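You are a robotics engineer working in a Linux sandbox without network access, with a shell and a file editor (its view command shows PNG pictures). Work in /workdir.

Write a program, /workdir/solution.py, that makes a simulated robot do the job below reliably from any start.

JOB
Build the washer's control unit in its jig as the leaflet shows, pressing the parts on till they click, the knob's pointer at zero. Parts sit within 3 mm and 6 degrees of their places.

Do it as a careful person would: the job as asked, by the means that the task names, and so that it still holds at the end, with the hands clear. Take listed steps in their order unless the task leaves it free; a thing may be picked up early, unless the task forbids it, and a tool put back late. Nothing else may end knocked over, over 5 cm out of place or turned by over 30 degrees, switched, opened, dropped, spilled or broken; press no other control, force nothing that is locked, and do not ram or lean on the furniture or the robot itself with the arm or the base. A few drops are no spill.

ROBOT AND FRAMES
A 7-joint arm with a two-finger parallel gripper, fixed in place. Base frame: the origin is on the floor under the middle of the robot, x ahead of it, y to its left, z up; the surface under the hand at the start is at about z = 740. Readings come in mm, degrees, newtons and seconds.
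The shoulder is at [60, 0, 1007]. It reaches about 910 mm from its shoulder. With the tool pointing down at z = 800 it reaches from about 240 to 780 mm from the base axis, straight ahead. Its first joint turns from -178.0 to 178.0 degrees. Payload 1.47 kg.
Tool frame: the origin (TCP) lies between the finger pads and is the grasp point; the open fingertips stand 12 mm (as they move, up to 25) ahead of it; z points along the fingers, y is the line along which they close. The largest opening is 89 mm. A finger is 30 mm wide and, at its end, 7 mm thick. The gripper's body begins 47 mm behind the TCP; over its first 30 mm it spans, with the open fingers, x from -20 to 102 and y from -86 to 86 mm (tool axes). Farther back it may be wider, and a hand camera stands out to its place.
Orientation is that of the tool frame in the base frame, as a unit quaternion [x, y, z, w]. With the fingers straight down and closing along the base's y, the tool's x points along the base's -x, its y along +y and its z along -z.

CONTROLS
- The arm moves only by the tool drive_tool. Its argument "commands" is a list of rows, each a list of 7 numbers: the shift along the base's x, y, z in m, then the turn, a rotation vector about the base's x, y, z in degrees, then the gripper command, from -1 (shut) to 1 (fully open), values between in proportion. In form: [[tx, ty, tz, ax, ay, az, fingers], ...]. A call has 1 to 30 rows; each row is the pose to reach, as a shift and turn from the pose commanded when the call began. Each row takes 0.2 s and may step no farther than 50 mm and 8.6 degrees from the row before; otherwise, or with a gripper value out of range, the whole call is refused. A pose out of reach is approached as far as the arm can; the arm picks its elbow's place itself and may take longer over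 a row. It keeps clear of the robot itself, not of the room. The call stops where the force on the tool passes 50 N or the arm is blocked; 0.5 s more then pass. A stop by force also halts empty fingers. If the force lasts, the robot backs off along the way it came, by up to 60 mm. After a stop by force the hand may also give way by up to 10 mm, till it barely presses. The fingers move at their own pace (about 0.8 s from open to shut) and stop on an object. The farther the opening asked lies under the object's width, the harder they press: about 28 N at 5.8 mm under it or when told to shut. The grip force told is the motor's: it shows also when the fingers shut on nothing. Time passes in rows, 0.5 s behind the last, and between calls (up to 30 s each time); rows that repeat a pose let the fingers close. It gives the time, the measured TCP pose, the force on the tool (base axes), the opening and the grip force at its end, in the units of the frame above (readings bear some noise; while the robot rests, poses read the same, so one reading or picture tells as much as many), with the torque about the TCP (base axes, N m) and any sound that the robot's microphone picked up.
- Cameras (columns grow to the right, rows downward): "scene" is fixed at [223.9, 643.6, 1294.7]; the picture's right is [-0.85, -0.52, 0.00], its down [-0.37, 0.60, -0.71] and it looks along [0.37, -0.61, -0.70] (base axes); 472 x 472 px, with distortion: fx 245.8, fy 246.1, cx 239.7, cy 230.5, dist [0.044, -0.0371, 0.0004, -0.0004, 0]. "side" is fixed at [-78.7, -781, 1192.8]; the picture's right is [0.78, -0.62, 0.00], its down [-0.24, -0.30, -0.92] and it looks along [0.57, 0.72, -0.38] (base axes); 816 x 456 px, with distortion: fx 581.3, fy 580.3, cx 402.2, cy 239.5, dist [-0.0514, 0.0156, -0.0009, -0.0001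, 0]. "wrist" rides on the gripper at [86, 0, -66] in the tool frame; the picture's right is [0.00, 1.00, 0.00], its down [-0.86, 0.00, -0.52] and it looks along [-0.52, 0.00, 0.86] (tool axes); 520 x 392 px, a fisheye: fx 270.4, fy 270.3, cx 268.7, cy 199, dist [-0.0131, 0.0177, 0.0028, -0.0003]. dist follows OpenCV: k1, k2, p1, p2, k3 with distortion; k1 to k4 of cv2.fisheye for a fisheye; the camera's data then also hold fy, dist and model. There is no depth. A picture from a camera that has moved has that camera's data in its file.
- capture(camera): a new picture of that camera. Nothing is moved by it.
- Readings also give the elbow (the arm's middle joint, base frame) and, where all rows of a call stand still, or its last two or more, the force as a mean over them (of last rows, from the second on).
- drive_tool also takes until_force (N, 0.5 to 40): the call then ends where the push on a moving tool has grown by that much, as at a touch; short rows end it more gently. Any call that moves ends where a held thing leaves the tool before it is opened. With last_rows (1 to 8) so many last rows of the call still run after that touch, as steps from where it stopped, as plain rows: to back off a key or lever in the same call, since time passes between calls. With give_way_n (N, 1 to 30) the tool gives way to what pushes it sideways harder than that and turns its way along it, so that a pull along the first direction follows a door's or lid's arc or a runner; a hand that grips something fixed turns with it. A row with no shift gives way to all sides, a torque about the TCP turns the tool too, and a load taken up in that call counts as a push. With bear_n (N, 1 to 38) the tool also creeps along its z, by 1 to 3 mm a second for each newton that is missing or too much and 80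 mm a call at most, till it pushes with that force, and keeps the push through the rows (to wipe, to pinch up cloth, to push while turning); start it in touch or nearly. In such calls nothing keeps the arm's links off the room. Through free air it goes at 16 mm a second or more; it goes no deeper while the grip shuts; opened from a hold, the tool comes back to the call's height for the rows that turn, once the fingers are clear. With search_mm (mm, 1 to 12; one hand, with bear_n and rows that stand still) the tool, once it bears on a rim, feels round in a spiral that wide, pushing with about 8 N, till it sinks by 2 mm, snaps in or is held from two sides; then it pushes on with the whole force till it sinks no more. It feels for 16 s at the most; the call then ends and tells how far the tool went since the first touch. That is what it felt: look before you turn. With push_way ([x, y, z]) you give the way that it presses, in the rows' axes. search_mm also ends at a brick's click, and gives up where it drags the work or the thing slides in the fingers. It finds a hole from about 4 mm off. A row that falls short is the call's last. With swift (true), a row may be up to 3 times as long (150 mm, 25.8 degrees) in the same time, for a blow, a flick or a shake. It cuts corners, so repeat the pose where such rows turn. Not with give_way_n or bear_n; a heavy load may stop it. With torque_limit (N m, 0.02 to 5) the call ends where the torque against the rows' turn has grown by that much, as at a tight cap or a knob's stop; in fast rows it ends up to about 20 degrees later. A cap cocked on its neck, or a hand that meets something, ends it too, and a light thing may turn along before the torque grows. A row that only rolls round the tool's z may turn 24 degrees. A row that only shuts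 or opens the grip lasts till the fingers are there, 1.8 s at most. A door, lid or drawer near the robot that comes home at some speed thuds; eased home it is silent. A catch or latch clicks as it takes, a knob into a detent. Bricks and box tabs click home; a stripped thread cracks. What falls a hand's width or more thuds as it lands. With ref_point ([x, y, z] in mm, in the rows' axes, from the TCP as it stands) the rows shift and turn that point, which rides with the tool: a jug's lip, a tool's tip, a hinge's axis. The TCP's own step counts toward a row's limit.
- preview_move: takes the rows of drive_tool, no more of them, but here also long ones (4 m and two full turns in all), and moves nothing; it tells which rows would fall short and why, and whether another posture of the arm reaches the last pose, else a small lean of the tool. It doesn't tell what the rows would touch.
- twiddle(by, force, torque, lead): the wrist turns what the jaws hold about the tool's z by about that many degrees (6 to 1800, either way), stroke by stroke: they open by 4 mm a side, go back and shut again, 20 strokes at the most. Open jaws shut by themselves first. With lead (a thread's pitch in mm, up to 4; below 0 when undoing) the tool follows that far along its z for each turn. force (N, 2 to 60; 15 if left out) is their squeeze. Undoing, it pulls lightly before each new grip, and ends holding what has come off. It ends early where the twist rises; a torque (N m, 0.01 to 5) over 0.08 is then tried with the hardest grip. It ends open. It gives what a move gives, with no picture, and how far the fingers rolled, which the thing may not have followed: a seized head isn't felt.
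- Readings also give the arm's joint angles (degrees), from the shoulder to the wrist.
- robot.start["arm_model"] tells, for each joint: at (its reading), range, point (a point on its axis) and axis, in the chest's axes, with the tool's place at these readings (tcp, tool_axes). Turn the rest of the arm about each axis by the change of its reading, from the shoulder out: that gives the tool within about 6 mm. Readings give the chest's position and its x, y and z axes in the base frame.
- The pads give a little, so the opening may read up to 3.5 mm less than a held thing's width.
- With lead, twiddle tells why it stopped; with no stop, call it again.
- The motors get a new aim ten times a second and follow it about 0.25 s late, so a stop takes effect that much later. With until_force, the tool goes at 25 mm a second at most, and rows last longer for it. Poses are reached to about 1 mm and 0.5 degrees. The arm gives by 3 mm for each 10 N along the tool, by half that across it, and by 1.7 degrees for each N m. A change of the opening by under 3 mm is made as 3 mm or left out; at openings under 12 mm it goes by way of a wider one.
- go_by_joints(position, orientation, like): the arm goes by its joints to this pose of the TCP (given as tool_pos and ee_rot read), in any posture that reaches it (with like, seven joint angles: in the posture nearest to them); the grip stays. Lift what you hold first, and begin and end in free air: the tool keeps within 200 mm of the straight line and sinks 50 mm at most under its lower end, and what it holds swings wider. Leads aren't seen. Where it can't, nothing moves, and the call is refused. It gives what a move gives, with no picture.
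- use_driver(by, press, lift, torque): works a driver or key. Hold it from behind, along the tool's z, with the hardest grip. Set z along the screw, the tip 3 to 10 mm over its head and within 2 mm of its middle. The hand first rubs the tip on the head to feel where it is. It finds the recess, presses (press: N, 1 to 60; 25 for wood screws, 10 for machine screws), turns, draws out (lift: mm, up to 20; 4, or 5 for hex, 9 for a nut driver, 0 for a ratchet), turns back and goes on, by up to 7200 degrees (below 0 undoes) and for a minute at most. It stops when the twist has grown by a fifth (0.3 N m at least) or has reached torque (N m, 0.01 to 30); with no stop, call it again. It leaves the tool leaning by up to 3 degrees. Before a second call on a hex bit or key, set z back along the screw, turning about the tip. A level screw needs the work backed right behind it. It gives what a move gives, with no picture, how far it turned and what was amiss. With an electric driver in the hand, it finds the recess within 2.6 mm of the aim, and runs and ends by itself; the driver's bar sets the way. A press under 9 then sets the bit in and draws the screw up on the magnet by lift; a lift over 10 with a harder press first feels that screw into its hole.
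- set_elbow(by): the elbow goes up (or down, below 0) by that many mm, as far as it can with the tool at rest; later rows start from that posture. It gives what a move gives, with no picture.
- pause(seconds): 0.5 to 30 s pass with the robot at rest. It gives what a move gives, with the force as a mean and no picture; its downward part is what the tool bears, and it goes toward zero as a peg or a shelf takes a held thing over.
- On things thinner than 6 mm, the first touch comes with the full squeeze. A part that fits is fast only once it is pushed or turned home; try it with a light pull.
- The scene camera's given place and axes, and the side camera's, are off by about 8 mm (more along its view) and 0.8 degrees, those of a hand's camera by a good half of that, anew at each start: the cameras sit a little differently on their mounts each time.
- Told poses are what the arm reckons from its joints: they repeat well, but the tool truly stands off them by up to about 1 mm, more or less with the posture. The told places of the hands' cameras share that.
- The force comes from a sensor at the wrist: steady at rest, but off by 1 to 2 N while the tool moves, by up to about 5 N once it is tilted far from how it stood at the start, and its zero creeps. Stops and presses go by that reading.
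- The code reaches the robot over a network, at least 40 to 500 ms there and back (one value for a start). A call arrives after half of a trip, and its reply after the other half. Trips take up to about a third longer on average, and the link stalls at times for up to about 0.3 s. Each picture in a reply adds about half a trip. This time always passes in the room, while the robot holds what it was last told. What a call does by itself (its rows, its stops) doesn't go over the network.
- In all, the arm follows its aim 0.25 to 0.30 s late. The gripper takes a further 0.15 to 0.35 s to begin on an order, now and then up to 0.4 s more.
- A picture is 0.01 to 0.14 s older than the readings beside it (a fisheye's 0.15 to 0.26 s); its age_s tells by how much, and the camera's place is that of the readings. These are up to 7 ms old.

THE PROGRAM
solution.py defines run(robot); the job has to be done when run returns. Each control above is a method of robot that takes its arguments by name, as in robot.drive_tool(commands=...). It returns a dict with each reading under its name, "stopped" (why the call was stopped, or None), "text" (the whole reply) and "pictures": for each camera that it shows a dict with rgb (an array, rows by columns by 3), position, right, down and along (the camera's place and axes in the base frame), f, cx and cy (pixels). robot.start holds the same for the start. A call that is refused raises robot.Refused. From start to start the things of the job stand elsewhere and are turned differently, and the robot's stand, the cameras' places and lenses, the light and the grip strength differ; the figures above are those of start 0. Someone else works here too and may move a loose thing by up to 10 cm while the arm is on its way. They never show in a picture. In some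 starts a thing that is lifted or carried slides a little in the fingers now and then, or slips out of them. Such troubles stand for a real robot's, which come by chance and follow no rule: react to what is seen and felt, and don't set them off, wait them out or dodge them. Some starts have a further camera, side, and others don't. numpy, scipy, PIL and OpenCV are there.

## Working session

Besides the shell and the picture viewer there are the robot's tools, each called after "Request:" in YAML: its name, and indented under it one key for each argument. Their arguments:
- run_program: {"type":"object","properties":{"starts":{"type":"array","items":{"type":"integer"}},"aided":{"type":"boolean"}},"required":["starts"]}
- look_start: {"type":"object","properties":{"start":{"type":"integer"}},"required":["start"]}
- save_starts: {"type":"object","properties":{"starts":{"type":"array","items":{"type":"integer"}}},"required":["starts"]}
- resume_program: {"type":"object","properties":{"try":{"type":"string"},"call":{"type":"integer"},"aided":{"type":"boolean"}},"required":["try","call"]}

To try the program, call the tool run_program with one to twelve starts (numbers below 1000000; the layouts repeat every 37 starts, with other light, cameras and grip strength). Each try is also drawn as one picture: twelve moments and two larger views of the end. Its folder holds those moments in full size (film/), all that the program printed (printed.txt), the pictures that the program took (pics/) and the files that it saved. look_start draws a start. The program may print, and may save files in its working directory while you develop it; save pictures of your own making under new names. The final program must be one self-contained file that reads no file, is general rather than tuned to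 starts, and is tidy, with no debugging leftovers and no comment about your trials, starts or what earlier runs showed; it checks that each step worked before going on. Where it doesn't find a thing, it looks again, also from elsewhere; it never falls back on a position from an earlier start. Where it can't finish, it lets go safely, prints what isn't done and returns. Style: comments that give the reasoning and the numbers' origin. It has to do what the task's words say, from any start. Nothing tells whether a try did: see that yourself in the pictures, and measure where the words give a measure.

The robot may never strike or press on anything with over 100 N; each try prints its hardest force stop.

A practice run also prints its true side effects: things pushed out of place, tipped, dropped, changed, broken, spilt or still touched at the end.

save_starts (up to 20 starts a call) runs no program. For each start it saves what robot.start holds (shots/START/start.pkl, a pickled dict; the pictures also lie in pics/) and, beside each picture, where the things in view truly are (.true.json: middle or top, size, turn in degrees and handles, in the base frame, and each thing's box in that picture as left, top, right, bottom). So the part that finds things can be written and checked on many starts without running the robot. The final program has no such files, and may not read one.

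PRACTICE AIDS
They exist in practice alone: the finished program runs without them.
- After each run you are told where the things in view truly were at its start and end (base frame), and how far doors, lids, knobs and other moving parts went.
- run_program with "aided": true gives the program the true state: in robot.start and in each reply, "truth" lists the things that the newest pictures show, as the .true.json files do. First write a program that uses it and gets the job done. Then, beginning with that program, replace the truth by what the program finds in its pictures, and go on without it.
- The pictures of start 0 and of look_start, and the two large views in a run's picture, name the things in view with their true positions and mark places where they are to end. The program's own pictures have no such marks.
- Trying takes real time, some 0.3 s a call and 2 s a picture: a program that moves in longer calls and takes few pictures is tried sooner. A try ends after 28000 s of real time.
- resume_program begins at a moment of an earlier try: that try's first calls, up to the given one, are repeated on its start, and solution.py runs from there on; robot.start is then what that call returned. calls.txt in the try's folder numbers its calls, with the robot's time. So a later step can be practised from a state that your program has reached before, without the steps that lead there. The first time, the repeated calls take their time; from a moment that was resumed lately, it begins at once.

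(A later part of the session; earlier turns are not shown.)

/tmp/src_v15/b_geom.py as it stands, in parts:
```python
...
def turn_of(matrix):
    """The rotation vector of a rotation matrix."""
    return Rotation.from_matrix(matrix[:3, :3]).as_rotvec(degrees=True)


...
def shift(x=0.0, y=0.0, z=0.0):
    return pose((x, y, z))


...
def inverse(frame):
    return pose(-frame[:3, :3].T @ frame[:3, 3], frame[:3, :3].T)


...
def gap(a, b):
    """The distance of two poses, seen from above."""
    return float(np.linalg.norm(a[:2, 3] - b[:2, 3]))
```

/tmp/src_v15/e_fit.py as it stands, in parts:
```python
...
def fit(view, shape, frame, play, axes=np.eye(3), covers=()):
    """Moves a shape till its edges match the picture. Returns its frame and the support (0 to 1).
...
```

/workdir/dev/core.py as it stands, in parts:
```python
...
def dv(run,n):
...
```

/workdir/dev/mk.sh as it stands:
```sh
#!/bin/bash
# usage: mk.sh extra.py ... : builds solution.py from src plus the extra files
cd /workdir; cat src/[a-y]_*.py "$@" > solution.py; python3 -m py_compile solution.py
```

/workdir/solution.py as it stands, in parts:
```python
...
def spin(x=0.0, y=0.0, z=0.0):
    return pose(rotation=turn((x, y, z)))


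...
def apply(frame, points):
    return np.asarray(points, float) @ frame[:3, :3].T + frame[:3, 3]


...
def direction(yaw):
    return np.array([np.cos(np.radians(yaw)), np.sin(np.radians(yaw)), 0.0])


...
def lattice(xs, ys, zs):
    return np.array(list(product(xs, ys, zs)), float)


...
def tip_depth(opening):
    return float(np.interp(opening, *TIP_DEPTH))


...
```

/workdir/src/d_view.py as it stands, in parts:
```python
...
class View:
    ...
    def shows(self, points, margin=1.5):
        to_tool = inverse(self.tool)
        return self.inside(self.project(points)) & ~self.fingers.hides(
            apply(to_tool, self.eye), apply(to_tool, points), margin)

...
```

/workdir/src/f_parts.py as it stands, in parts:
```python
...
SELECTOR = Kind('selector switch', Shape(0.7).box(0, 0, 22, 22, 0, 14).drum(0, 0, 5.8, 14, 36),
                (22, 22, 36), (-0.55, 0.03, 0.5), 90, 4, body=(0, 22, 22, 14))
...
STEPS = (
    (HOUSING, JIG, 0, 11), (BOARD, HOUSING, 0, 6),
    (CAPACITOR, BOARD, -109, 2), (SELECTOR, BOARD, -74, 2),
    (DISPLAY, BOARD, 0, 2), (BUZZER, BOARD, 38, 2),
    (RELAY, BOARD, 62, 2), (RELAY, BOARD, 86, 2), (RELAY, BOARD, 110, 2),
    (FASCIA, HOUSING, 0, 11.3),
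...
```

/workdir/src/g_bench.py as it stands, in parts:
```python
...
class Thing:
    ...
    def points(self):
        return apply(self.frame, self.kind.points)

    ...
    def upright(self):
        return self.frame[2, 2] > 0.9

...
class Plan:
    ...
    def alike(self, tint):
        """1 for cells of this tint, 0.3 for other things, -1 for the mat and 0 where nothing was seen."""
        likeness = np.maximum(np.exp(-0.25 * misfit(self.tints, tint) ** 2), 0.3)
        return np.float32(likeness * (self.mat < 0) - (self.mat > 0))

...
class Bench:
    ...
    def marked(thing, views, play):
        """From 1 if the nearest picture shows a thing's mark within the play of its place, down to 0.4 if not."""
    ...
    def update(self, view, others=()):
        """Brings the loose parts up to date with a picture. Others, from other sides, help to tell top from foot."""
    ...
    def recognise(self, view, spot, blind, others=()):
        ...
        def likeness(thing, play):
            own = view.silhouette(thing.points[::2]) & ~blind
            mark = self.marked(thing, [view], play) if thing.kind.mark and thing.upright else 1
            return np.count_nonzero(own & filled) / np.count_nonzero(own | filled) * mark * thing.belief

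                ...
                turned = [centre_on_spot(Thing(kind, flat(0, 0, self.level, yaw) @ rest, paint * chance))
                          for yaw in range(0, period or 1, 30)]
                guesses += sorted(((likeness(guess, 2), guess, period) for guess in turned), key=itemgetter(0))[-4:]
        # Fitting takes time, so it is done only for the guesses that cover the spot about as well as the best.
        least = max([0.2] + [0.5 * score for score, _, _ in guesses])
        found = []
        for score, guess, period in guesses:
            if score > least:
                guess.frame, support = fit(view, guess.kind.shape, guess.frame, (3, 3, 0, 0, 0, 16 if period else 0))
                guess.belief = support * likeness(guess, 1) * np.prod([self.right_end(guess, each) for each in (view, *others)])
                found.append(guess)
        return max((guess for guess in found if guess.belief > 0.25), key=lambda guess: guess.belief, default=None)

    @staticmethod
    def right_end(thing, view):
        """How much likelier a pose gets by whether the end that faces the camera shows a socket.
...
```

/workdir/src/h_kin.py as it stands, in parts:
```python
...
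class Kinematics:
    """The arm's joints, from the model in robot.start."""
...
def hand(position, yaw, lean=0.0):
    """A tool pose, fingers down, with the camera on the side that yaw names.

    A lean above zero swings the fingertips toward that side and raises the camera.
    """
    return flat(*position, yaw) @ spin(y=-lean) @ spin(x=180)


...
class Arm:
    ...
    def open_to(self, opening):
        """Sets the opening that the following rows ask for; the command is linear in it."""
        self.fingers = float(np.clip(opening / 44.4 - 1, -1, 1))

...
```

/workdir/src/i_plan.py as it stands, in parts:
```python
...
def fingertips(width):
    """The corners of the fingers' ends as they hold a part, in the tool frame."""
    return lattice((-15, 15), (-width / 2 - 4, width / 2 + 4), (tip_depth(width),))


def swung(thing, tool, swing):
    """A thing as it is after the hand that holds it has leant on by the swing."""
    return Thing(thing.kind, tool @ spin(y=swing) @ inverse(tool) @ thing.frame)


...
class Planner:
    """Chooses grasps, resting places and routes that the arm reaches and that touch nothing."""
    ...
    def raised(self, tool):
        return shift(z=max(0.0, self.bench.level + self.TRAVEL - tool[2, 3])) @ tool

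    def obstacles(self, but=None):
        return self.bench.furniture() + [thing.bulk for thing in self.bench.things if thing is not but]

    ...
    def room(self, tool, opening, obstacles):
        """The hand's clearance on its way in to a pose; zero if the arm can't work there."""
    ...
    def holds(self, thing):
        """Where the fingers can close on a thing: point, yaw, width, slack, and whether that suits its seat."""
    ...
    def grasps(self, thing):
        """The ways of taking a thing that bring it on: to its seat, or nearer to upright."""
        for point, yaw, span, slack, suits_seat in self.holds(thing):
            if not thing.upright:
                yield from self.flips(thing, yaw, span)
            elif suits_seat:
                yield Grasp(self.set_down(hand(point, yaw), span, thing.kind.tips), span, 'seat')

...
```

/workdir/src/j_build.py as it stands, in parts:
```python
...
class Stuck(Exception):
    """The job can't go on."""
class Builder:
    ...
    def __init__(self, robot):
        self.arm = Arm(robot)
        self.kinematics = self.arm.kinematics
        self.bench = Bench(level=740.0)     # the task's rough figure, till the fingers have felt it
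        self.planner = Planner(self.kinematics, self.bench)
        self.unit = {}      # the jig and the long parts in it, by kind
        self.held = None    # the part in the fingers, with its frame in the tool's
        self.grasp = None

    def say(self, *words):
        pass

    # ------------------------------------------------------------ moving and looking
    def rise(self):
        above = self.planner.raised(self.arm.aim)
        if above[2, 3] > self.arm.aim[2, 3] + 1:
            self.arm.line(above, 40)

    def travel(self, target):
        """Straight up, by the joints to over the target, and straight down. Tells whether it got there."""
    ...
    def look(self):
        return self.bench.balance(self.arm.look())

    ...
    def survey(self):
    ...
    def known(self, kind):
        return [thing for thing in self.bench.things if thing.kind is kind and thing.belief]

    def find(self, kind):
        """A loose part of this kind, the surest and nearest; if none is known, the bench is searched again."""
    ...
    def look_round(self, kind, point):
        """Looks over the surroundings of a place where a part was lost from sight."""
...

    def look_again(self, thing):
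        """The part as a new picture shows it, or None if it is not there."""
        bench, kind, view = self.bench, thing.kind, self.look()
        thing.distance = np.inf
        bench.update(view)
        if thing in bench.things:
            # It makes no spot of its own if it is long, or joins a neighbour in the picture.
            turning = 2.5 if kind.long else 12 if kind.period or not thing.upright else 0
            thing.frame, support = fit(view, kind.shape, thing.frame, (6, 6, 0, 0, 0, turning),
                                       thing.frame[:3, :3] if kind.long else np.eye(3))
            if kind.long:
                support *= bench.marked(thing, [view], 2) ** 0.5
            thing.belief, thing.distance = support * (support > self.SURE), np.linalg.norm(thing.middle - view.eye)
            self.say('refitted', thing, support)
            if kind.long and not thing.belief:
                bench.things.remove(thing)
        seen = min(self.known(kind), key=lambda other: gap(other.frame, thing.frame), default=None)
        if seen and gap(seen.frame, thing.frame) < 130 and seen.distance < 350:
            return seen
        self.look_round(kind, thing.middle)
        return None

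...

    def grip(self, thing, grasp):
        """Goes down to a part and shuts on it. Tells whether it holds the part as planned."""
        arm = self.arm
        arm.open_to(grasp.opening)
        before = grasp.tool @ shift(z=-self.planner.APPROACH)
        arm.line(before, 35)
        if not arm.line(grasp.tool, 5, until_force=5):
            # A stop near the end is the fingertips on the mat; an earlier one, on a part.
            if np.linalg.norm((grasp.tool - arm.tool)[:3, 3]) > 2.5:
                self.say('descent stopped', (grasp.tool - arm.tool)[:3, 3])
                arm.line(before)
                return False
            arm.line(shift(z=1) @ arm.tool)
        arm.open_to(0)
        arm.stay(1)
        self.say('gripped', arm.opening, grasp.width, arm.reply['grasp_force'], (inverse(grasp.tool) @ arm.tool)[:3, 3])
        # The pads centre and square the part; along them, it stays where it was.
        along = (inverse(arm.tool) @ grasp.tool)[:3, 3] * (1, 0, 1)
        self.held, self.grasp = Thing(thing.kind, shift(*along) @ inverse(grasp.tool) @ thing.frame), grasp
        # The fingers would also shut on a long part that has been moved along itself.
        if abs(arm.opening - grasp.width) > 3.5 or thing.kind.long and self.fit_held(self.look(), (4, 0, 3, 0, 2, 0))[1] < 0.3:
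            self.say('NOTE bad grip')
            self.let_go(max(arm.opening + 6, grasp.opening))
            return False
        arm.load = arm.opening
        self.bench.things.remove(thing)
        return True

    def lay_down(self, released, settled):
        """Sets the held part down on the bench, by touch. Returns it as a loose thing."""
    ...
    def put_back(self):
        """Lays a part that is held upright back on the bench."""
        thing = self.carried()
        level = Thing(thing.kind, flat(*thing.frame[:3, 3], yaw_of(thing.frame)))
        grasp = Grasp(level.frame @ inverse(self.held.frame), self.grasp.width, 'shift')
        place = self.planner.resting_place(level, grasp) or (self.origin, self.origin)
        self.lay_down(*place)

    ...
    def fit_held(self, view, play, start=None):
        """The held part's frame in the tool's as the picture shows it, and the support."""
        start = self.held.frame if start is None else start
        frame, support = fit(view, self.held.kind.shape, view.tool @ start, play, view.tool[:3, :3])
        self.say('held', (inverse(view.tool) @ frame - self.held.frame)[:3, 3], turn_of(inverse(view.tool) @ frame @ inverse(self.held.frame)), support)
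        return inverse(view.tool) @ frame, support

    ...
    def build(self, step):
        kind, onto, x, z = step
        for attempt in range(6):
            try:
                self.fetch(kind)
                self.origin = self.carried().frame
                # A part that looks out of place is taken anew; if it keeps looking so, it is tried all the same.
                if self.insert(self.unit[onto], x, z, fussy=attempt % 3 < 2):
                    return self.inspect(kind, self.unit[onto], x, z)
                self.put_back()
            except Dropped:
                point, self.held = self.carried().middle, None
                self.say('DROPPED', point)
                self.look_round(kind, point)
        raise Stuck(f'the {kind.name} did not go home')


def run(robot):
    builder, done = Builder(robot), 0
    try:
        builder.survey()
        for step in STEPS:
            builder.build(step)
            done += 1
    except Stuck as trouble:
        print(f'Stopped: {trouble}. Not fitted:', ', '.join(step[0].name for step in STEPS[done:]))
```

```bash
cd /workdir && python3 - <<'EOF'
import re
p='src/g_bench.py'; s=open(p).read()
old=s[s.index("                guess.frame, support = fit(view, guess.kind.shape, guess.frame, (3, 3, 0, 0, 0, 16 if period else 0))"):s.index("                found.append(guess)")]
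new='''                guess.frame, support = fit(view, guess.kind.shape, guess.frame, (3, 3, 0, 0, 0, 16 if period else 0))
                also = [other for other in others if other.shows(guess.points[::5]).all()]
                supports = [support] + [fit(other, guess.kind.shape, guess.frame, (1.5, 1.5, 0, 0, 0, 0))[1] for other in also]
                ends = [self.right_end(guess, each) for each in (view, *also)]
                guess.belief = np.mean(supports) * likeness(guess, 1) * np.prod(ends)
'''
s=s.replace(old,new); open(p,'w').write(s)

p='src/j_build.py'; s=open(p).read()
s=s.replace('''        self.grasp = None

''','''        self.grasp = None
        self.origin = None  # where that part was picked up
        self.tumbled = set()    # the kinds of which a part may have fallen over

''',1)
old=s[s.index("    def look_again(self, thing):"):s.index("    def grip(self, thing, grasp):")]
new='''    def look_again(self, thing, others):
        """The part as a new picture shows it, or None if it is not there."""
        bench, kind, view = self.bench, thing.kind, self.look()
        thing.distance = np.inf
        bench.update(view, others)
        if thing in bench.things:
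            # It makes no spot of its own if it is long, or joins a neighbour in the picture.
            turning = 2.5 if kind.long else 12 if kind.period or not thing.upright else 0
            thing.frame, support = fit(view, kind.shape, thing.frame, (6, 6, 0, 0, 0, turning),
                                       thing.frame[:3, :3] if kind.long else np.eye(3))
            if kind.long:
                support *= bench.marked(thing, [view], 2) ** 0.5
            thing.belief, thing.distance = support * (support > self.SURE), np.linalg.norm(thing.middle - view.eye)
            self.say('refitted', thing, support)
            if kind.long and not thing.belief:
                bench.things.remove(thing)
        seen = min(self.known(kind), key=lambda other: gap(other.frame, thing.frame), default=None)
        if seen and gap(seen.frame, thing.frame) < 130 and seen.distance < 350:
            return seen
        self.look_round(kind, thing.middle)
        return None

    def examine(self, thing):
        """Pictures of a part from three sides; from one alone, a part that has fallen over may seem upright."""
        self.arm.open_to(89)
        bearing = self.kinematics.bearing(thing.middle)
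        # 80 mm aside, the camera looks down at about 50 degrees and sees top and side alike.
        return [self.look() for turned in (-120, 0, 120)
                if self.travel(self.planner.raised(hand(thing.middle, bearing + turned) @ shift(80)))]

    def fetch(self, kind):
        """Takes a part as its seat needs it, first standing it up or bringing it nearer if need be."""
        arm, planner, thing, others = self.arm, self.planner, None, []
        for _ in range(20):
            if thing is None:
                thing, others = self.find(kind), []
            if not thing.upright and kind is not SELECTOR:      # which is delivered lying
                self.tumbled.add(kind)
            if kind in self.tumbled and not kind.long and not others:
                others = self.examine(thing)
                thing = self.look_again(thing, others[:-1]) if others else thing
                self.say('examined', len(others), thing)
                if thing is None:
                    continue
            plan = planner.plan(thing, arm.joints)
            if plan is None:
                self.say('NOTE no plan', thing)
                self.bench.things.remove(thing)
                self.look_round(kind, thing.middle)
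                thing = None
                continue
            arm.open_to(plan[0].opening)
            hover = planner.hover(plan[0].tool, kind.long)
            thing = self.look_again(thing, others) if self.travel(hover) else None
            plan = thing and planner.plan(thing, arm.joints)
            self.say('seen', kind.name, thing, plan)
            if not plan:
                continue
            grasp, place = plan
            # The picture must be fresh when the fingers go down; after a long way, another is taken.
            step = inverse(hover) @ planner.hover(grasp.tool, kind.long)
            if np.linalg.norm(step[:3, 3]) > 45 or np.linalg.norm(turn_of(step)) > 35:
                continue
            others = []
            if not self.grip(thing, grasp):
                continue
            if place is None:
                return
            thing = self.lay_down(*place)
        raise Stuck(f'the {kind.name} could not be picked up')

'''
s=s.replace(old,new)
s=s.replace('''        if abs(arm.opening - grasp.width) > 3.5 or thing.kind.long and self.fit_held(self.look(), (4, 0, 3, 0, 2, 0))[1] < 0.3:
''','''        astray = thing.kind.long and self.fit_held(self.look(), (4, 0, 3, 0, 2, 0))[1] < 0.3
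        # The pads give by up to 3.5 mm, and a part that lies askew takes up a little more.
        if astray or abs(arm.opening - grasp.width) > (3.5 if grasp.use == 'seat' else 4.5):
''')
s=s.replace('''                self.say('DROPPED', point)
''','''                self.say('DROPPED', point, self.bench.jig)
                self.tumbled.add(kind)
''')
s=s.replace('''                self.put_back()
            except Dropped:''','''                self.put_back()
                self.tumbled.add(kind)
            except Dropped:''')
open(p,'w').write(s)
EOF
dev/mk.sh dev/debug.py && cat dev/t_stock.py && time python3 dev/t_stock.py '015*' 2>&1 | tail -30
```

```text
"""Replays the survey of runs offline."""
from core import *
NAME={HOUSING:'unit housing',CAPACITOR:'purple capacitor',RED_CAP:'red button cap',GREY_CAP:'grey button cap'}
for run in sorted(sum((glob.glob(f'/workdir/runs/{a}') for a in sys.argv[1:]),[])):
    run=run.split('/')[-1]; s=int(run.split('start')[1]); t0=time.time()
    last=dv(run,16); vs=[dv(run,n) for n in range(11)]; b=Bench(last.d['level']); b.learn_mat(vs); b.jig=last.bench.jig
    for v in vs: b.balance(v); v.remount(last.d['mount'])
    plan=Plan(vs,(60,0),960,b.level); b.edge=plan.outline(); b.leaflet=b.find_leaflet(plan,vs)
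    plan=Plan(vs,(60,0),960,b.level+8); b.things=[t for t in (b.find_long(k,plan,vs) for k in (HOUSING,BOARD,FASCIA)) if t]
    t1=time.time()
    for v in vs: b.update(v)
    T=truth(s%37); bad=[]
    for th in b.things:
        t=min(T,key=lambda t:np.hypot(*(th.middle[:2]-t['centre'][:2]))); near=np.hypot(*(th.middle[:2]-t['centre'][:2]))<25
        ok=(NAME.get(th.kind,th.kind.name)==t['name']) if near else th.kind in (GREY_CAP,GREEN_CAP,RED_CAP)
        if not ok or th.upright==(th.kind is SELECTOR): bad.append((th.kind.name,round(th.frame[2,2]),round(th.belief,2),t['name'] if near else th.middle.round(),int(th.distance)))
    print(run,len(b.things),b.leaflet is not None,np.sort([t.belief for t in b.things])[:3],str(bad).replace('np.float64',''),f'{t1-t0:.1f}s {time.time()-t1:.1f}s')
015_start2 18 True [0.54 0.55 0.56] [('programme knob', -1, (0.66), 'programme knob', 358)] 5.9s 5.5s
015_start3 18 True [0.54 0.54 0.55] [] 5.8s 6.0s
015_start4 18 True [0.47 0.48 0.53] [] 5.7s 4.9s
015_start5 18 True [0.49 0.5  0.56] [] 6.0s 6.4s
015_start6 18 True [0.53 0.53 0.53] [] 6.1s 5.6s
015_start7 18 True [0.49 0.5  0.54] [] 5.9s 6.0s
015_start8 18 True [0.52 0.53 0.54] [] 6.0s 5.4s
015_start9 18 True [0.44 0.52 0.53] [('grey cap', 1, (0.44), 'purple capacitor', 322)] 5.9s 5.6s
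real	1m33.068s
user	1m48.635s
sys	0m0.486s
```

```bash
cd /workdir && python3 - <<'EOF'
p='src/j_build.py'; s=open(p).read()
old=s[s.index("def run(robot):"):]
new='''    def withdraw(self):
        """Leaves nothing in the hand, and the hand clear of everything."""
        try:
            if self.held:
                self.put_back()
        except Dropped:
            self.held = None
        self.rise()


def run(robot):
    builder, done = Builder(robot), 0
    try:
        builder.survey()
        for step in STEPS:
            builder.build(step)
            done += 1
    except (Stuck, robot.Refused) as trouble:
        print(f'Stopped: {trouble}. Not fitted:', ', '.join(step[0].name for step in STEPS[done:]))
    builder.withdraw()
'''
s=s.replace("\n\n"+old,"\n"+new)
open(p,'w').write(s)
EOF
dev/mk.sh dev/debug.py && tail -50 src/j_build.py | head -30
```

```text
        arm, jig = self.arm, self.bench.jig
        yaw = yaw_of(jig) + (0 if arm.aim[:3, 0] @ jig[:3, 0] > 0 else 180)
        arm.open_to(89)
        arm.line(hand(jig[:3, 3] + 165 * UP + 35 * direction(yaw), yaw), 40)
        view = self.look()
        for each in (FASCIA,) if FASCIA in self.unit else (HOUSING, BOARD):
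            if each in self.unit:
                self.refit_base(view, self.unit[each])
        if not kind.long:
            frame, support = fit(view, kind.shape, base.frame @ shift(x, 0, z), (3, 3, 0, 0, 0, 10 if kind.period else 0), jig[:3, :3])
            self.say('inspected', (inverse(base.frame @ shift(x, 0, z)) @ frame)[:2, 3], yaw_of(inverse(base.frame) @ frame), support, arm.snapped)

    def build(self, step):
        kind, onto, x, z = step
        for attempt in range(6):
            try:
                self.fetch(kind)
                self.origin = self.carried().frame
                # A part that looks out of place is taken anew; if it keeps looking so, it is tried all the same.
                if self.insert(self.unit[onto], x, z, fussy=attempt % 3 < 2):
                    return self.inspect(kind, self.unit[onto], x, z)
                self.put_back()
                self.tumbled.add(kind)
            except Dropped:
                point, self.held = self.carried().middle, None
                self.say('DROPPED', point, self.bench.jig)
                self.tumbled.add(kind)
                self.look_round(kind, point)
        raise Stuck(f'the {kind.name} did not go home')
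```

Request:
run_program:
  starts: [0,3,6,7,10,11,12,13]
  aided: true

```text
start 0: the simulator could not run this start; take another

start 3: the program ran to its end; ended at 873 s after 233 calls; force stops 0; side effects: none; picture: runs/017_start3/film.png
truly, at the start (base frame, mm): unit housing middle [428.0, 497.0, 748.0], turned -78.0 degrees; circuit board middle [533.0, 459.0, 750.0], turned -91.0 degrees; purple capacitor middle [705.0, 137.0, 749.0], turned -167.0 degrees; selector switch middle [397.0, 127.0, 751.0], turned -164.0 degrees; display module middle [695.0, 73.0, 748.0], turned 133.0 degrees; buzzer middle [506.0, -182.0, 748.0], turned 77.0 degrees; relay middle [449.0, 190.0, 748.0], turned -92.0 degrees; relay middle [530.0, -99.0, 748.0], turned 34.0 degrees; relay middle [613.0, -78.0, 748.0], turned -44.0 degrees; fascia middle [662.0, 430.0, 753.0], turned -112.0 degrees; display bezel middle [448.0, -130.0, 744.0], turned 180.0 degrees; dial ring middle [575.0, -372.0, 744.0], turned 77.0 degrees; programme knob middle [425.0, 66.0, 752.0], turned 113.0 degrees; red button cap middle [650.0, 255.0, 746.0], turned 92.0 degrees; grey button cap middle [370.0, -37.0, 746.0], turned 104.0 degrees; grey button cap middle [742.0, -166.0, 746.0], turned -50.0 degrees
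truly, at the end (base frame, mm): unit housing middle [555.0, 149.0, 759.0], turned -90.0 degrees; circuit board middle [554.0, 139.0, 767.0], turned -90.0 degrees; purple capacitor middle [554.0, 248.0, 768.0], turned 13.0 degrees; selector switch middle [397.0, 127.0, 751.0], turned -164.0 degrees; display module middle [695.0, 73.0, 748.0], turned 133.0 degrees; buzzer middle [506.0, -182.0, 748.0], turned 77.0 degrees; relay middle [449.0, 190.0, 748.0], turned -92.0 degrees; relay middle [530.0, -99.0, 748.0], turned 34.0 degrees; relay middle [613.0, -78.0, 748.0], turned -44.0 degrees; fascia middle [662.0, 430.0, 753.0], turned -112.0 degrees; display bezel middle [448.0, -130.0, 744.0], turned 180.0 degrees; dial ring middle [575.0, -372.0, 744.0], turned 77.0 degrees; programme knob middle [425.0, 66.0, 752.0], turned 113.0 degrees; red button cap middle [650.0, 255.0, 746.0], turned 92.0 degrees; grey button cap middle [370.0, -37.0, 746.0], turned 104.0 degrees; grey button cap middle [742.0, -166.0, 746.0], turned -50.0 degrees
Stopped: the selector switch could not be picked up. Not fitted: selector switch, display module, buzzer, relay, relay, relay, fascia, dial ring, display bezel, programme knob, red cap, grey cap, grey cap, grey cap, green cap

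start 6: the simulator could not run this start; take another

start 7: the program ran to its end; ended at 855 s after 233 calls; force stops 0; side effects: none; picture: runs/017_start7/film.png
truly, at the start (base frame, mm): unit housing middle [118.0, 399.0, 748.0], turned -51.0 degrees; circuit board middle [131.0, 562.0, 750.0], turned -45.0 degrees; purple capacitor middle [444.0, 60.0, 749.0], turned -125.0 degrees; selector switch middle [311.0, 234.0, 751.0], turned -37.0 degrees; display module middle [506.0, 123.0, 748.0], turned -24.0 degrees; buzzer middle [689.0, 89.0, 748.0], turned 34.0 degrees; relay middle [798.0, 245.0, 748.0], turned -127.0 degrees; relay middle [256.0, 178.0, 748.0], turned 105.0 degrees; relay middle [493.0, -25.0, 748.0], turned 94.0 degrees; fascia middle [296.0, 718.0, 753.0], turned -109.0 degrees; display bezel middle [382.0, 156.0, 744.0], turned -25.0 degrees; dial ring middle [498.0, 422.0, 744.0], turned 62.0 degrees; programme knob middle [648.0, 158.0, 752.0], turned 49.0 degrees; red button cap middle [641.0, 222.0, 746.0], turned 61.0 degrees; grey button cap middle [526.0, 40.0, 746.0], turned 48.0 degrees; grey button cap middle [669.0, 284.0, 746.0], turned -69.0 degrees
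truly, at the end (base frame, mm): unit housing middle [356.0, 357.0, 759.0], turned -45.0 degrees; circuit board middle [363.0, 349.0, 767.0], turned -45.0 degrees; purple capacitor middle [286.0, 427.0, 768.0], turned 173.0 degrees; selector switch middle [311.0, 234.0, 751.0], turned -37.0 degrees; display module middle [506.0, 123.0, 748.0], turned -24.0 degrees; buzzer middle [689.0, 89.0, 748.0], turned 34.0 degrees; relay middle [798.0, 245.0, 748.0], turned -127.0 degrees; relay middle [256.0, 178.0, 748.0], turned 105.0 degrees; relay middle [493.0, -25.0, 748.0], turned 94.0 degrees; fascia middle [296.0, 718.0, 753.0], turned -109.0 degrees; display bezel middle [382.0, 156.0, 744.0], turned -25.0 degrees; dial ring middle [498.0, 422.0, 744.0], turned 62.0 degrees; programme knob middle [648.0, 158.0, 752.0], turned 49.0 degrees; red button cap middle [641.0, 222.0, 746.0], turned 61.0 degrees; grey button cap middle [526.0, 40.0, 746.0], turned 48.0 degrees; grey button cap middle [669.0, 284.0, 746.0], turned -69.0 degrees
Stopped: the selector switch could not be picked up. Not fitted: selector switch, display module, buzzer, relay, relay, relay, fascia, dial ring, display bezel, programme knob, red cap, grey cap, grey cap, grey cap, green cap

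start 10: the program ran to its end; ended at 901 s after 246 calls; force stops 0; side effects: none; picture: runs/017_start10/film.png
truly, at the start (base frame, mm): unit housing middle [296.0, 332.0, 748.0], turned -85.0 degrees; circuit board middle [434.0, 314.0, 750.0], turned -84.0 degrees; purple capacitor middle [299.0, 35.0, 749.0], turned 15.0 degrees; selector switch middle [589.0, -138.0, 751.0], turned 150.0 degrees; display module middle [408.0, -434.0, 748.0], turned 150.0 degrees; buzzer middle [407.0, -186.0, 748.0], turned 55.0 degrees; relay middle [355.0, -209.0, 748.0], turned -35.0 degrees; relay middle [412.0, -357.0, 748.0], turned -90.0 degrees; relay middle [349.0, -62.0, 748.0], turned -16.0 degrees; fascia middle [543.0, 299.0, 753.0], turned -85.0 degrees; display bezel middle [526.0, -415.0, 744.0], turned 148.0 degrees; dial ring middle [289.0, -317.0, 744.0], turned 43.0 degrees; programme knob middle [582.0, -317.0, 752.0], turned -43.0 degrees; red button cap middle [331.0, -131.0, 746.0], turned 95.0 degrees; grey button cap middle [462.0, -253.0, 746.0], turned -29.0 degrees; grey button cap middle [541.0, -164.0, 746.0], turned -130.0 degrees
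truly, at the end (base frame, mm): unit housing middle [455.0, -1.0, 759.0], turned -90.0 degrees; circuit board middle [455.0, -11.0, 767.0], turned -90.0 degrees; purple capacitor middle [454.0, 98.0, 768.0], turned -90.0 degrees; selector switch middle [589.0, -138.0, 751.0], turned 150.0 degrees; display module middle [408.0, -434.0, 748.0], turned 150.0 degrees; buzzer middle [407.0, -186.0, 748.0], turned 55.0 degrees; relay middle [355.0, -209.0, 748.0], turned -35.0 degrees; relay middle [412.0, -357.0, 748.0], turned -90.0 degrees; relay middle [349.0, -62.0, 748.0], turned -16.0 degrees; fascia middle [543.0, 299.0, 753.0], turned -85.0 degrees; display bezel middle [526.0, -415.0, 744.0], turned 148.0 degrees; dial ring middle [289.0, -317.0, 744.0], turned 43.0 degrees; programme knob middle [582.0, -317.0, 752.0], turned -43.0 degrees; red button cap middle [331.0, -131.0, 746.0], turned 95.0 degrees; grey button cap middle [462.0, -253.0, 746.0], turned -29.0 degrees; grey button cap middle [541.0, -164.0, 746.0], turned -130.0 degrees
Stopped: the selector switch could not be picked up. Not fitted: selector switch, display module, buzzer, relay, relay, relay, fascia, dial ring, display bezel, programme knob, red cap, grey cap, grey cap, grey cap, green cap

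start 11: the program ran to its end; ended at 970 s after 264 calls; force stops 0; side effects: none; picture: runs/017_start11/film.png
truly, at the start (base frame, mm): unit housing middle [147.0, 505.0, 748.0], turned -28.0 degrees; circuit board middle [116.0, 722.0, 750.0], turned -52.0 degrees; purple capacitor middle [666.0, 531.0, 749.0], turned -91.0 degrees; selector switch middle [722.0, 82.0, 751.0], turned 8.0 degrees; display module middle [580.0, 202.0, 748.0], turned 157.0 degrees; buzzer middle [521.0, 115.0, 748.0], turned -148.0 degrees; relay middle [547.0, 324.0, 748.0], turned 104.0 degrees; relay middle [482.0, 503.0, 748.0], turned -44.0 degrees; relay middle [312.0, 397.0, 748.0], turned 53.0 degrees; fascia middle [236.0, 788.0, 753.0], turned 116.0 degrees; display bezel middle [453.0, 294.0, 744.0], turned 155.0 degrees; dial ring middle [786.0, 332.0, 744.0], turned 29.0 degrees; programme knob middle [572.0, 513.0, 752.0], turned -90.0 degrees; red button cap middle [598.0, 314.0, 746.0], turned 38.0 degrees; grey button cap middle [385.0, 370.0, 746.0], turned -178.0 degrees; grey button cap middle [608.0, 456.0, 746.0], turned 88.0 degrees
truly, at the end (base frame, mm): unit housing middle [358.0, 498.0, 759.0], turned -45.0 degrees; circuit board middle [365.0, 491.0, 767.0], turned -45.0 degrees; purple capacitor middle [287.0, 567.0, 768.0], turned 112.0 degrees; selector switch middle [722.0, 82.0, 751.0], turned 8.0 degrees; display module middle [580.0, 202.0, 748.0], turned 157.0 degrees; buzzer middle [521.0, 115.0, 748.0], turned -148.0 degrees; relay middle [547.0, 324.0, 748.0], turned 104.0 degrees; relay middle [482.0, 503.0, 748.0], turned -44.0 degrees; relay middle [312.0, 397.0, 748.0], turned 53.0 degrees; fascia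 middle [236.0, 788.0, 753.0], turned 116.0 degrees; display bezel middle [453.0, 294.0, 744.0], turned 155.0 degrees; dial ring middle [786.0, 332.0, 744.0], turned 29.0 degrees; programme knob middle [572.0, 513.0, 752.0], turned -90.0 degrees; red button cap middle [598.0, 314.0, 746.0], turned 38.0 degrees; grey button cap middle [385.0, 370.0, 746.0], turned -178.0 degrees; grey button cap middle [608.0, 456.0, 746.0], turned 88.0 degrees
Stopped: the selector switch could not be picked up. Not fitted: selector switch, display module, buzzer, relay, relay, relay, fascia, dial ring, display bezel, programme knob, red cap, grey cap, grey cap, grey cap, green cap

start 12: the program ran to its end; ended at 879 s after 232 calls; force stops 0; side effects: none; picture: runs/017_start12/film.png
truly, at the start (base frame, mm): unit housing middle [58.0, 476.0, 748.0], turned 123.0 degrees; circuit board middle [132.0, 559.0, 750.0], turned -42.0 degrees; purple capacitor middle [276.0, 229.0, 749.0], turned 4.0 degrees; selector switch middle [254.0, 308.0, 751.0], turned -139.0 degrees; display module middle [680.0, 147.0, 748.0], turned 139.0 degrees; buzzer middle [580.0, 142.0, 748.0], turned 155.0 degrees; relay middle [362.0, 76.0, 748.0], turned -166.0 degrees; relay middle [760.0, 49.0, 748.0], turned -62.0 degrees; relay middle [463.0, 39.0, 748.0], turned -40.0 degrees; fascia middle [227.0, 613.0, 753.0], turned -51.0 degrees; display bezel middle [541.0, -61.0, 744.0], turned -140.0 degrees; dial ring middle [392.0, 172.0, 744.0], turned 49.0 degrees; programme knob middle [449.0, 93.0, 752.0], turned -145.0 degrees; red button cap middle [319.0, 271.0, 746.0], turned 67.0 degrees; grey button cap middle [600.0, 114.0, 746.0], turned -150.0 degrees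; grey button cap middle [617.0, 69.0, 746.0], turned 29.0 degrees
truly, at the end (base frame, mm): unit housing middle [393.0, 322.0, 759.0], turned -45.0 degrees; circuit board middle [401.0, 315.0, 767.0], turned -45.0 degrees; purple capacitor middle [324.0, 392.0, 768.0], turned -40.0 degrees; selector switch middle [254.0, 308.0, 751.0], turned -139.0 degrees; display module middle [680.0, 147.0, 748.0], turned 139.0 degrees; buzzer middle [580.0, 142.0, 748.0], turned 155.0 degrees; relay middle [362.0, 76.0, 748.0], turned -166.0 degrees; relay middle [760.0, 49.0, 748.0], turned -62.0 degrees; relay middle [463.0, 39.0, 748.0], turned -40.0 degrees; fascia middle [227.0, 613.0, 753.0], turned -51.0 degrees; display bezel middle [541.0, -61.0, 744.0], turned -140.0 degrees; dial ring middle [392.0, 172.0, 744.0], turned 49.0 degrees; programme knob middle [449.0, 93.0, 752.0], turned -145.0 degrees; red button cap middle [319.0, 271.0, 746.0], turned 67.0 degrees; grey button cap middle [600.0, 114.0, 746.0], turned -150.0 degrees; grey button cap middle [617.0, 69.0, 746.0], turned 29.0 degrees
Stopped: the selector switch could not be picked up. Not fitted: selector switch, display module, buzzer, relay, relay, relay, fascia, dial ring, display bezel, programme knob, red cap, grey cap, grey cap, grey cap, green cap

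start 13: the simulator could not run this start; take another
```

```bash
cd /workdir; grep -A12 '===== selector' runs/017_start3/log.txt | cut -c1-200; ls runs | tail -9; ls runs/017_start0 2>/dev/null | head; cat dev/core.py; nproc; free -m
```

```text
 168.0 c113 v26 ===== selector switch -74
 168.0 c113 v26 NOTE no plan <selector switch [414.1 132.5] -165 LYING b=0.55>
 204.7 c119 v28 looked round (<selector switch [414.6 132.5] -168 LYING b=0.59>)
 204.7 c119 v28 NOTE no plan <selector switch [414.6 132.5] -168 LYING b=0.59>
 239.9 c125 v30 looked round (<selector switch [414.6 132.7] -165 LYING b=0.60>)
 239.9 c125 v30 NOTE no plan <selector switch [414.6 132.7] -165 LYING b=0.60>
 275.0 c131 v32 looked round (<selector switch [414.8 132.9] -164 LYING b=0.53>)
 275.0 c131 v32 NOTE no plan <selector switch [414.8 132.9] -164 LYING b=0.53>
 310.2 c137 v34 looked round (<selector switch [414.8 132.9] -164 LYING b=0.52>)
 310.2 c137 v34 NOTE no plan <selector switch [414.8 132.9] -164 LYING b=0.52>
 345.2 c143 v36 looked round (<selector switch [414.4 133.1] -164 LYING b=0.51>)
 345.2 c143 v36 NOTE no plan <selector switch [414.4 133.1] -164 LYING b=0.51>
 380.4 c149 v38 looked round (<selector switch [414.5 132.9] -164 LYING b=0.57>)
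016_start8
017_start0
017_start10
017_start11
017_start12
017_start13
017_start3
017_start6
017_start7
log.txt
pics
printed.txt
solution.py
v000.pkl
v001.pkl
v002.pkl
v003.pkl
v004.pkl
v005.pkl
import glob,pickle,sys,os,json,time
for _f in sorted(glob.glob('/workdir/src/[a-y]_*.py')): exec(compile(open(_f).read(),_f,'exec'))
np.set_printoptions(precision=2,suppress=True,linewidth=170)
def loadview(f,mount=np.eye(4)):
    d=pickle.load(open(f,'rb'))
    return View(d['pic'],pose(d['tool_pos'],Rotation.from_quat(d['ee_rot']).as_matrix()),d['w'],mount)
def draw(v,es,frames,k=4,pad=15,full=False):
    px=np.vstack([e.pixels for e in es if len(e.pixels)])
    lo=np.maximum(px.min(0).astype(int)-pad,0); hi=np.minimum(px.max(0).astype(int)+pad,v.rgb.shape[1::-1])
    if full: lo=np.zeros(2,int); hi=np.array(v.rgb.shape[1::-1])
    im=(255*(v.rgb[lo[1]:hi[1],lo[0]:hi[0],::-1]/255.)**.65).astype(np.uint8)
    im=cv2.resize(im,None,fx=k,fy=k,interpolation=cv2.INTER_CUBIC)
    for e,f in zip(es,frames):
        if not len(e.points): continue
        for p,s in zip(v.project(apply(f,e.points)),e.support(f)):
            q=((p-lo+.5)*k-.5).round().astype(int); cv2.circle(im,tuple(q.tolist()),1,(0,int(255*s),int(255*(1-s))),-1)
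    return im
def sheet(ims,f,w=1600,h=None):
    if h: ims=[cv2.resize(i,(max(1,int(i.shape[1]*h/i.shape[0])),h),interpolation=cv2.INTER_AREA) for i in ims]
    rows=[[]]
    for i in ims:
        if rows[-1] and sum(j.shape[1] for j in rows[-1])+i.shape[1]>w: rows.append([])
        rows[-1].append(i)
    W=max(sum(j.shape[1] for j in r) for r in rows); out=[]
    for r in rows:
        H=max(j.shape[0] for j in r); a=np.zeros((H,W,3),np.uint8); x=0
        for j in r: a[:j.shape[0],x:x+j.shape[1]]=j; x+=j.shape[1]
        out.append(a)
    cv2.imwrite(f,np.vstack(out))
def survey(s,mount=np.eye(4)):
    f=sorted(glob.glob(f'/workdir/runs/*_start{s}/survey.pkl'))[0]
    return [View(d['pic'],pose(d['tool_pos'],Rotation.from_quat(d['ee_rot']).as_matrix()),d['w'],mount) for d in pickle.load(open(f,'rb'))]
def truth(s):
    T=[]
    for f in sorted(glob.glob(f'/workdir/shots/{s}/pics/*.true.json')):
        for t in json.load(open(f))['things']:
            if not any(u['name']==t['name'] and u['centre']==t['centre'] for u in T): T.append(t)
    return T
KINDS={k.name:k for k in SMALL_KINDS+(HOUSING,BOARD,FASCIA,JIG)}
def dv(run,n):
    d=pickle.load(open(f'/workdir/runs/{run}/v{n:03d}.pkl','rb')); v=View(d['pic'],d['tool'],d['w'],d['mount']); v.d=d
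    v.unit=[Thing(KINDS[a],b) for a,b in d['unit']]; v.things=[Thing(KINDS[a],b) for a,b in d['things']]
    v.held=d['held'] and Thing(KINDS[d['held'][0]],d['tool']@d['held'][1])
    v.bench=Bench(d['level']); v.bench.mat=d['mat']; v.bench.edge=np.array([[1,0,-3e3]])
    if d['mat'] is not None: v.bench.balance(v)
    for i in d.get('done',[]):
        k,o,x,z=STEPS[i]
        if not k.long:
            t=[t for t in v.unit if t.kind is o][0]; t.shape=t.shape.joined(k.shape,x,z)
    v.bench.jig=v.unit[0].frame if v.unit else None; v.bench.leaflet=d.get('leaflet'); v.bench.things=v.things
    if d.get('edge') is not None: v.bench.edge=d['edge'] if d['edge'].ndim==2 else ConvexHull(d['edge'][:,0]).equations
    v.covers=lambda but:[(t.shape,t.frame) for t in v.unit+[v.held] if t and t is not but]
    return v
def plain(v,k=1):
    return cv2.resize((255*(v.rgb[...,::-1]/255.)**.7).astype(np.uint8),None,fx=k,fy=k,interpolation=cv2.INTER_CUBIC)
def crop(v,p,r=35,k=6):
    c=v.project(np.array(p,float)).round().astype(int); im=cv2.copyMakeBorder(plain(v),r,r,r,r,0)
    return cv2.resize(im[c[1]:c[1]+2*r,c[0]:c[0]+2*r],None,fx=k,fy=k,interpolation=cv2.INTER_CUBIC)
2
               total        used        free      shared  buff/cache   available
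Mem:            3984         350        3471          13         390        3634
Swap:              0           0           0
```

```bash
cd /workdir && for d in runs/017_*; do echo "$d: $(ls $d/v*.pkl | wc -l) views; first $(date -r $d/v000.pkl +%T) last $(date -r $(ls $d/v*.pkl | tail -1) +%T) log $(date -r $d/log.txt +%T); $(tail -1 $d/log.txt | cut -c1-120)"; done; for s in 0 6 13; do echo; cat runs/017_start$s/printed.txt | tail -5; tail -3 runs/017_start$s/log.txt | cut -c1-200; ls runs/017_start$s | grep -v '^v'; done; for d in runs/015_* runs/016_*; do echo "$d $(tail -1 $d/log.txt)"; done
```

```text
runs/017_start0: 27 views; first 18:58:19 last 19:01:09 log 19:41:56;  162.8 c111 v26 NOTE no plan <selector switch [ 372.4 -183.6] -52 LYING b=0.78>
runs/017_start10: 71 views; first 18:58:56 last 23:56:28 log 23:56:29;  900.7 c246 v70 END 17858.79 6987.92
runs/017_start11: 71 views; first 18:58:53 last 22:58:13 log 22:58:14;  969.4 c264 v70 END 14365.41 5231.04
runs/017_start12: 67 views; first 18:58:20 last 00:31:38 log 00:31:38;  878.2 c232 v66 END 20001.95 8591.82
runs/017_start13: 27 views; first 18:58:56 last 19:01:32 log 19:43:08;  155.0 c112 v26 NOTE no plan <selector switch [651.6 174.1] -96 LYING b=0.56>
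runs/017_start3: 67 views; first 18:58:19 last 00:24:29 log 00:24:29;  872.4 c233 v66 END 19574.04 8159.13
runs/017_start6: 29 views; first 18:58:20 last 19:01:43 log 19:33:35;  188.2 c130 v28 NOTE no plan <selector switch [300.5 234.7] 50 LYING b=0.58>
runs/017_start7: 67 views; first 18:58:58 last 00:22:53 log 00:22:54;  855.0 c233 v66 END 19441.83 8059.62

 162.8 c111 v26 inspected [-1.31 -0.5 ] -0.00 0.75 True
 162.8 c111 v26 ===== selector switch -74
 162.8 c111 v26 NOTE no plan <selector switch [ 372.4 -183.6] -52 LYING b=0.78>
log.txt
pics
printed.txt
solution.py

 188.2 c130 v28 inspected [-1.08 -0.07] 0.00 0.70 True
 188.2 c130 v28 ===== selector switch -74
 188.2 c130 v28 NOTE no plan <selector switch [300.5 234.7] 50 LYING b=0.58>
log.txt
pics
printed.txt
solution.py

 155.0 c112 v26 inspected [-1.29 -0.34] 0.00 0.74 True
 155.0 c112 v26 ===== selector switch -74
 155.0 c112 v26 NOTE no plan <selector switch [651.6 174.1] -96 LYING b=0.56>
log.txt
pics
printed.txt
solution.py
runs/015_start2  959.0 c614 v129 END 811.82 33.02
runs/015_start3  104.9 c76 v19 END 100.15 12.63
runs/015_start4  762.7 c502 v106 END 616.26 26.71
runs/015_start5  760.4 c537 v114 END 651.99 29.83
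runs/015_start6  239.8 c195 v56 END 216.06 26.79
runs/015_start7  470.3 c356 v89 END 387.48 30.66
runs/015_start8  805.7 c486 v107 END 668.32 25.07
runs/015_start9  842.7 c521 v112 END 697.50 27.16
runs/016_start1  785.0 c437 v56 END 761.31 84.47
runs/016_start4  942.2 c501 v62 END 853.64 46.12
runs/016_start5  563.6 c389 v78 END 490.95 32.71
runs/016_start8  516.1 c308 v58 END 441.60 23.72
```

```bash
cd /workdir && cat > dev/t4.py <<'EOF'
from core import *
start=pickle.load(open('/workdir/shots/3/start.pkl','rb'))
K=Kinematics(start); v=dv('017_start3',26); P=Planner(K,v.bench)
th=[t for t in v.things if t.kind is SELECTOR][0]
print(th.frame)
print([(h[1],h[2]) for h in P.holds(th)])
t=time.time(); G=list(P.grasps(th)); print(len(G),time.time()-t)
obs=P.obstacles(but=th)
for g in G:
    t=time.time(); r=P.room(g.tool,g.opening,obs); print(g.use,g.swing,g.cost,r,time.time()-t)
EOF
cd dev && timeout 100 python3 t4.py
```

```text
[[ -0.     0.26  -0.97 414.1 ]
 [ -0.    -0.97  -0.26 132.5 ]
 [ -1.     0.     0.   751.9 ]
 [  0.     0.     0.     1.  ]]
[(-165.05014933486743, 22), (14.949850665132573, 22)]
0 0.0068662166595458984
```

```bash
cd /workdir/dev && cat >> t4.py <<'EOF'
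self=P; thing=th
for _,yaw,span,_,_ in P.holds(th):
    _, length, width, height = thing.kind.body
    skin = apply(thing.frame, lattice(*(np.linspace(-0.4, 0.4, 5) * size for size in (length, width)), np.linspace(0.1, 0.9, 5) * height))
    new_base, new_height = np.ptp(thing.points[:, 2]), np.ptp(thing.points @ direction(yaw))
    tipping = np.degrees(np.arctan2(new_base, new_height)); print('yaw',yaw,new_base,new_height,tipping)
    moves = lattice(np.arange(-20, 21), (0,), np.arange(-24, 8))
    for lean, swing in self.FLIPS:
        tool = hand(thing.middle, yaw, lean); after = swung(thing, tool, swing)
        corners = fingertips(span) + moves[:, None]
        clear = ((apply(tool, corners)[..., 2].min(1) > self.bench.level + 2) & (apply(tool @ spin(y=swing), corners)[..., 2].min(1) > after.points[:, 2].min() + 2))
        on_pad = apply(inverse(tool), skin) - moves[:, None]
        covered = ((np.abs(on_pad[..., 0]) < 14.5) & (on_pad[..., 2] < tip_depth(span) - 0.5)).mean(1) * clear
        print(lean,swing,after.frame[2,2].round(2),covered.max(),moves[covered.argmax()])
EOF
timeout 100 python3 t4.py; grep -n "selector" ../runs/016_start[1458]/log.txt | grep -E "seen|gripped" | cut -c1-220 | head; grep -n -B3 -A32 "def flips" ../runs/016_start1/solution.py | head -60; grep -n -A28 "def restag\|def stand\|SELECTOR" /tmp/src_v15/i_plan.py | head -70
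```

```text
[[ -0.     0.26  -0.97 414.1 ]
 [ -0.    -0.97  -0.26 132.5 ]
 [ -1.     0.     0.   751.9 ]
 [  0.     0.     0.     1.  ]]
[(-165.05014933486743, 22), (14.949850665132573, 22)]
0 0.007170200347900391
yaw -165.05014933486743 22.0 36.00000000000006 31.429565614838477
-28 90 1.0 0.0 [-20.   0. -24.]
62 -90 -1.0 0.72 [  9.   0. -19.]
-28 65 0.91 0.0 [-20.   0. -24.]
62 -65 -0.91 0.72 [  9.   0. -19.]
50 -65 -0.91 0.72 [  9.   0. -19.]
yaw 14.949850665132573 22.0 36.00000000000006 31.429565614838477
-28 90 -1.0 0.72 [ -9.   0. -19.]
62 -90 1.0 0.0 [-20.   0. -24.]
-28 65 -0.91 0.72 [ -9.   0. -19.]
62 -65 0.91 0.72 [  9.   0. -19.]
50 -65 0.91 0.64 [  6.   0. -22.]
1168-                tool = self.set_down(shift(*(point - touch)[:2]) @ tool, span, low)
1169-                yield Grasp(tool, span, 'shift', 200 + abs(lean) + 2 * abs(side) + 40 * (slack < 12), slack)
1170-
1171:    def flips(self, thing, yaw, span):
1172-        """Grasps from which a swing about the line of the fingers turns a part's top upward by one face.
1173-
1174-        The fingers have to clear the bench both before and after, so their end cuts across the
1175-        part's corner. That leaves too little of the smallest parts: these are swung by 65 degrees
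1176-        only, and tip onto the new face when they are let go.
1177-        """
1178-        _, length, width, height = thing.kind.body
1179-        if thing.kind.round:
1180-            length = width = 0      # the pads touch it along a line
1181-        skin = apply(thing.frame, lattice(*(np.linspace(-0.4, 0.4, 5) * size for size in (length, width)),
1182-                                          np.linspace(0.1, 0.9, 5) * height))
1183-        tipping = np.degrees(np.arctan2(np.ptp(thing.points[:, 2]), np.ptp(thing.points @ direction(yaw))))
1184-        moves = lattice(np.arange(-20, 21), (0,), np.arange(-24, 8))
1185-        for lean, swing in self.FLIPS:
1186-            tool = hand(thing.middle, yaw, lean)
1187-            after = swung(thing, tool, swing)
1188-            if after.frame[2, 2] < thing.frame[2, 2] + 0.5 or 90 - abs(swing) > 0.65 * tipping:
1189-                continue
1190-            corners = fingertips(span) + moves[:, None]
1191-            clear = ((apply(tool, corners)[..., 2].min(1) > self.bench.level + 2)
1192-                     & (apply(tool @ spin(y=swing), corners)[..., 2].min(1) > after.points[:, 2].min() + 2))
1193-            on_pad = apply(inverse(tool), skin) - moves[:, None]
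1194-            covered = ((np.abs(on_pad[..., 0]) < 14.5) & (on_pad[..., 2] < tip_depth(span) - 0.5)).mean(1) * clear
1195-            best = (covered - 0.002 * np.linalg.norm(moves - (0, 0, 7), axis=1)).argmax()
1196-            if covered[best] > 0.1:
1197-                cost = 100 + 60 * max(0.0, 0.6 - covered[best]) + 15 * (abs(swing) < 90)
1198-                yield Grasp(tool @ pose(moves[best]), span, 'flip', cost, swing=swing)
1199-
1200-    def plan(self, thing, joints):
1201-        """The best grasp and, unless it serves for the seat, where to set the thing down. None if there is none."""
1202-        obstacles = self.obstacles(but=thing)
1203-        for grasps in (self.grasps, self.shifts):
```

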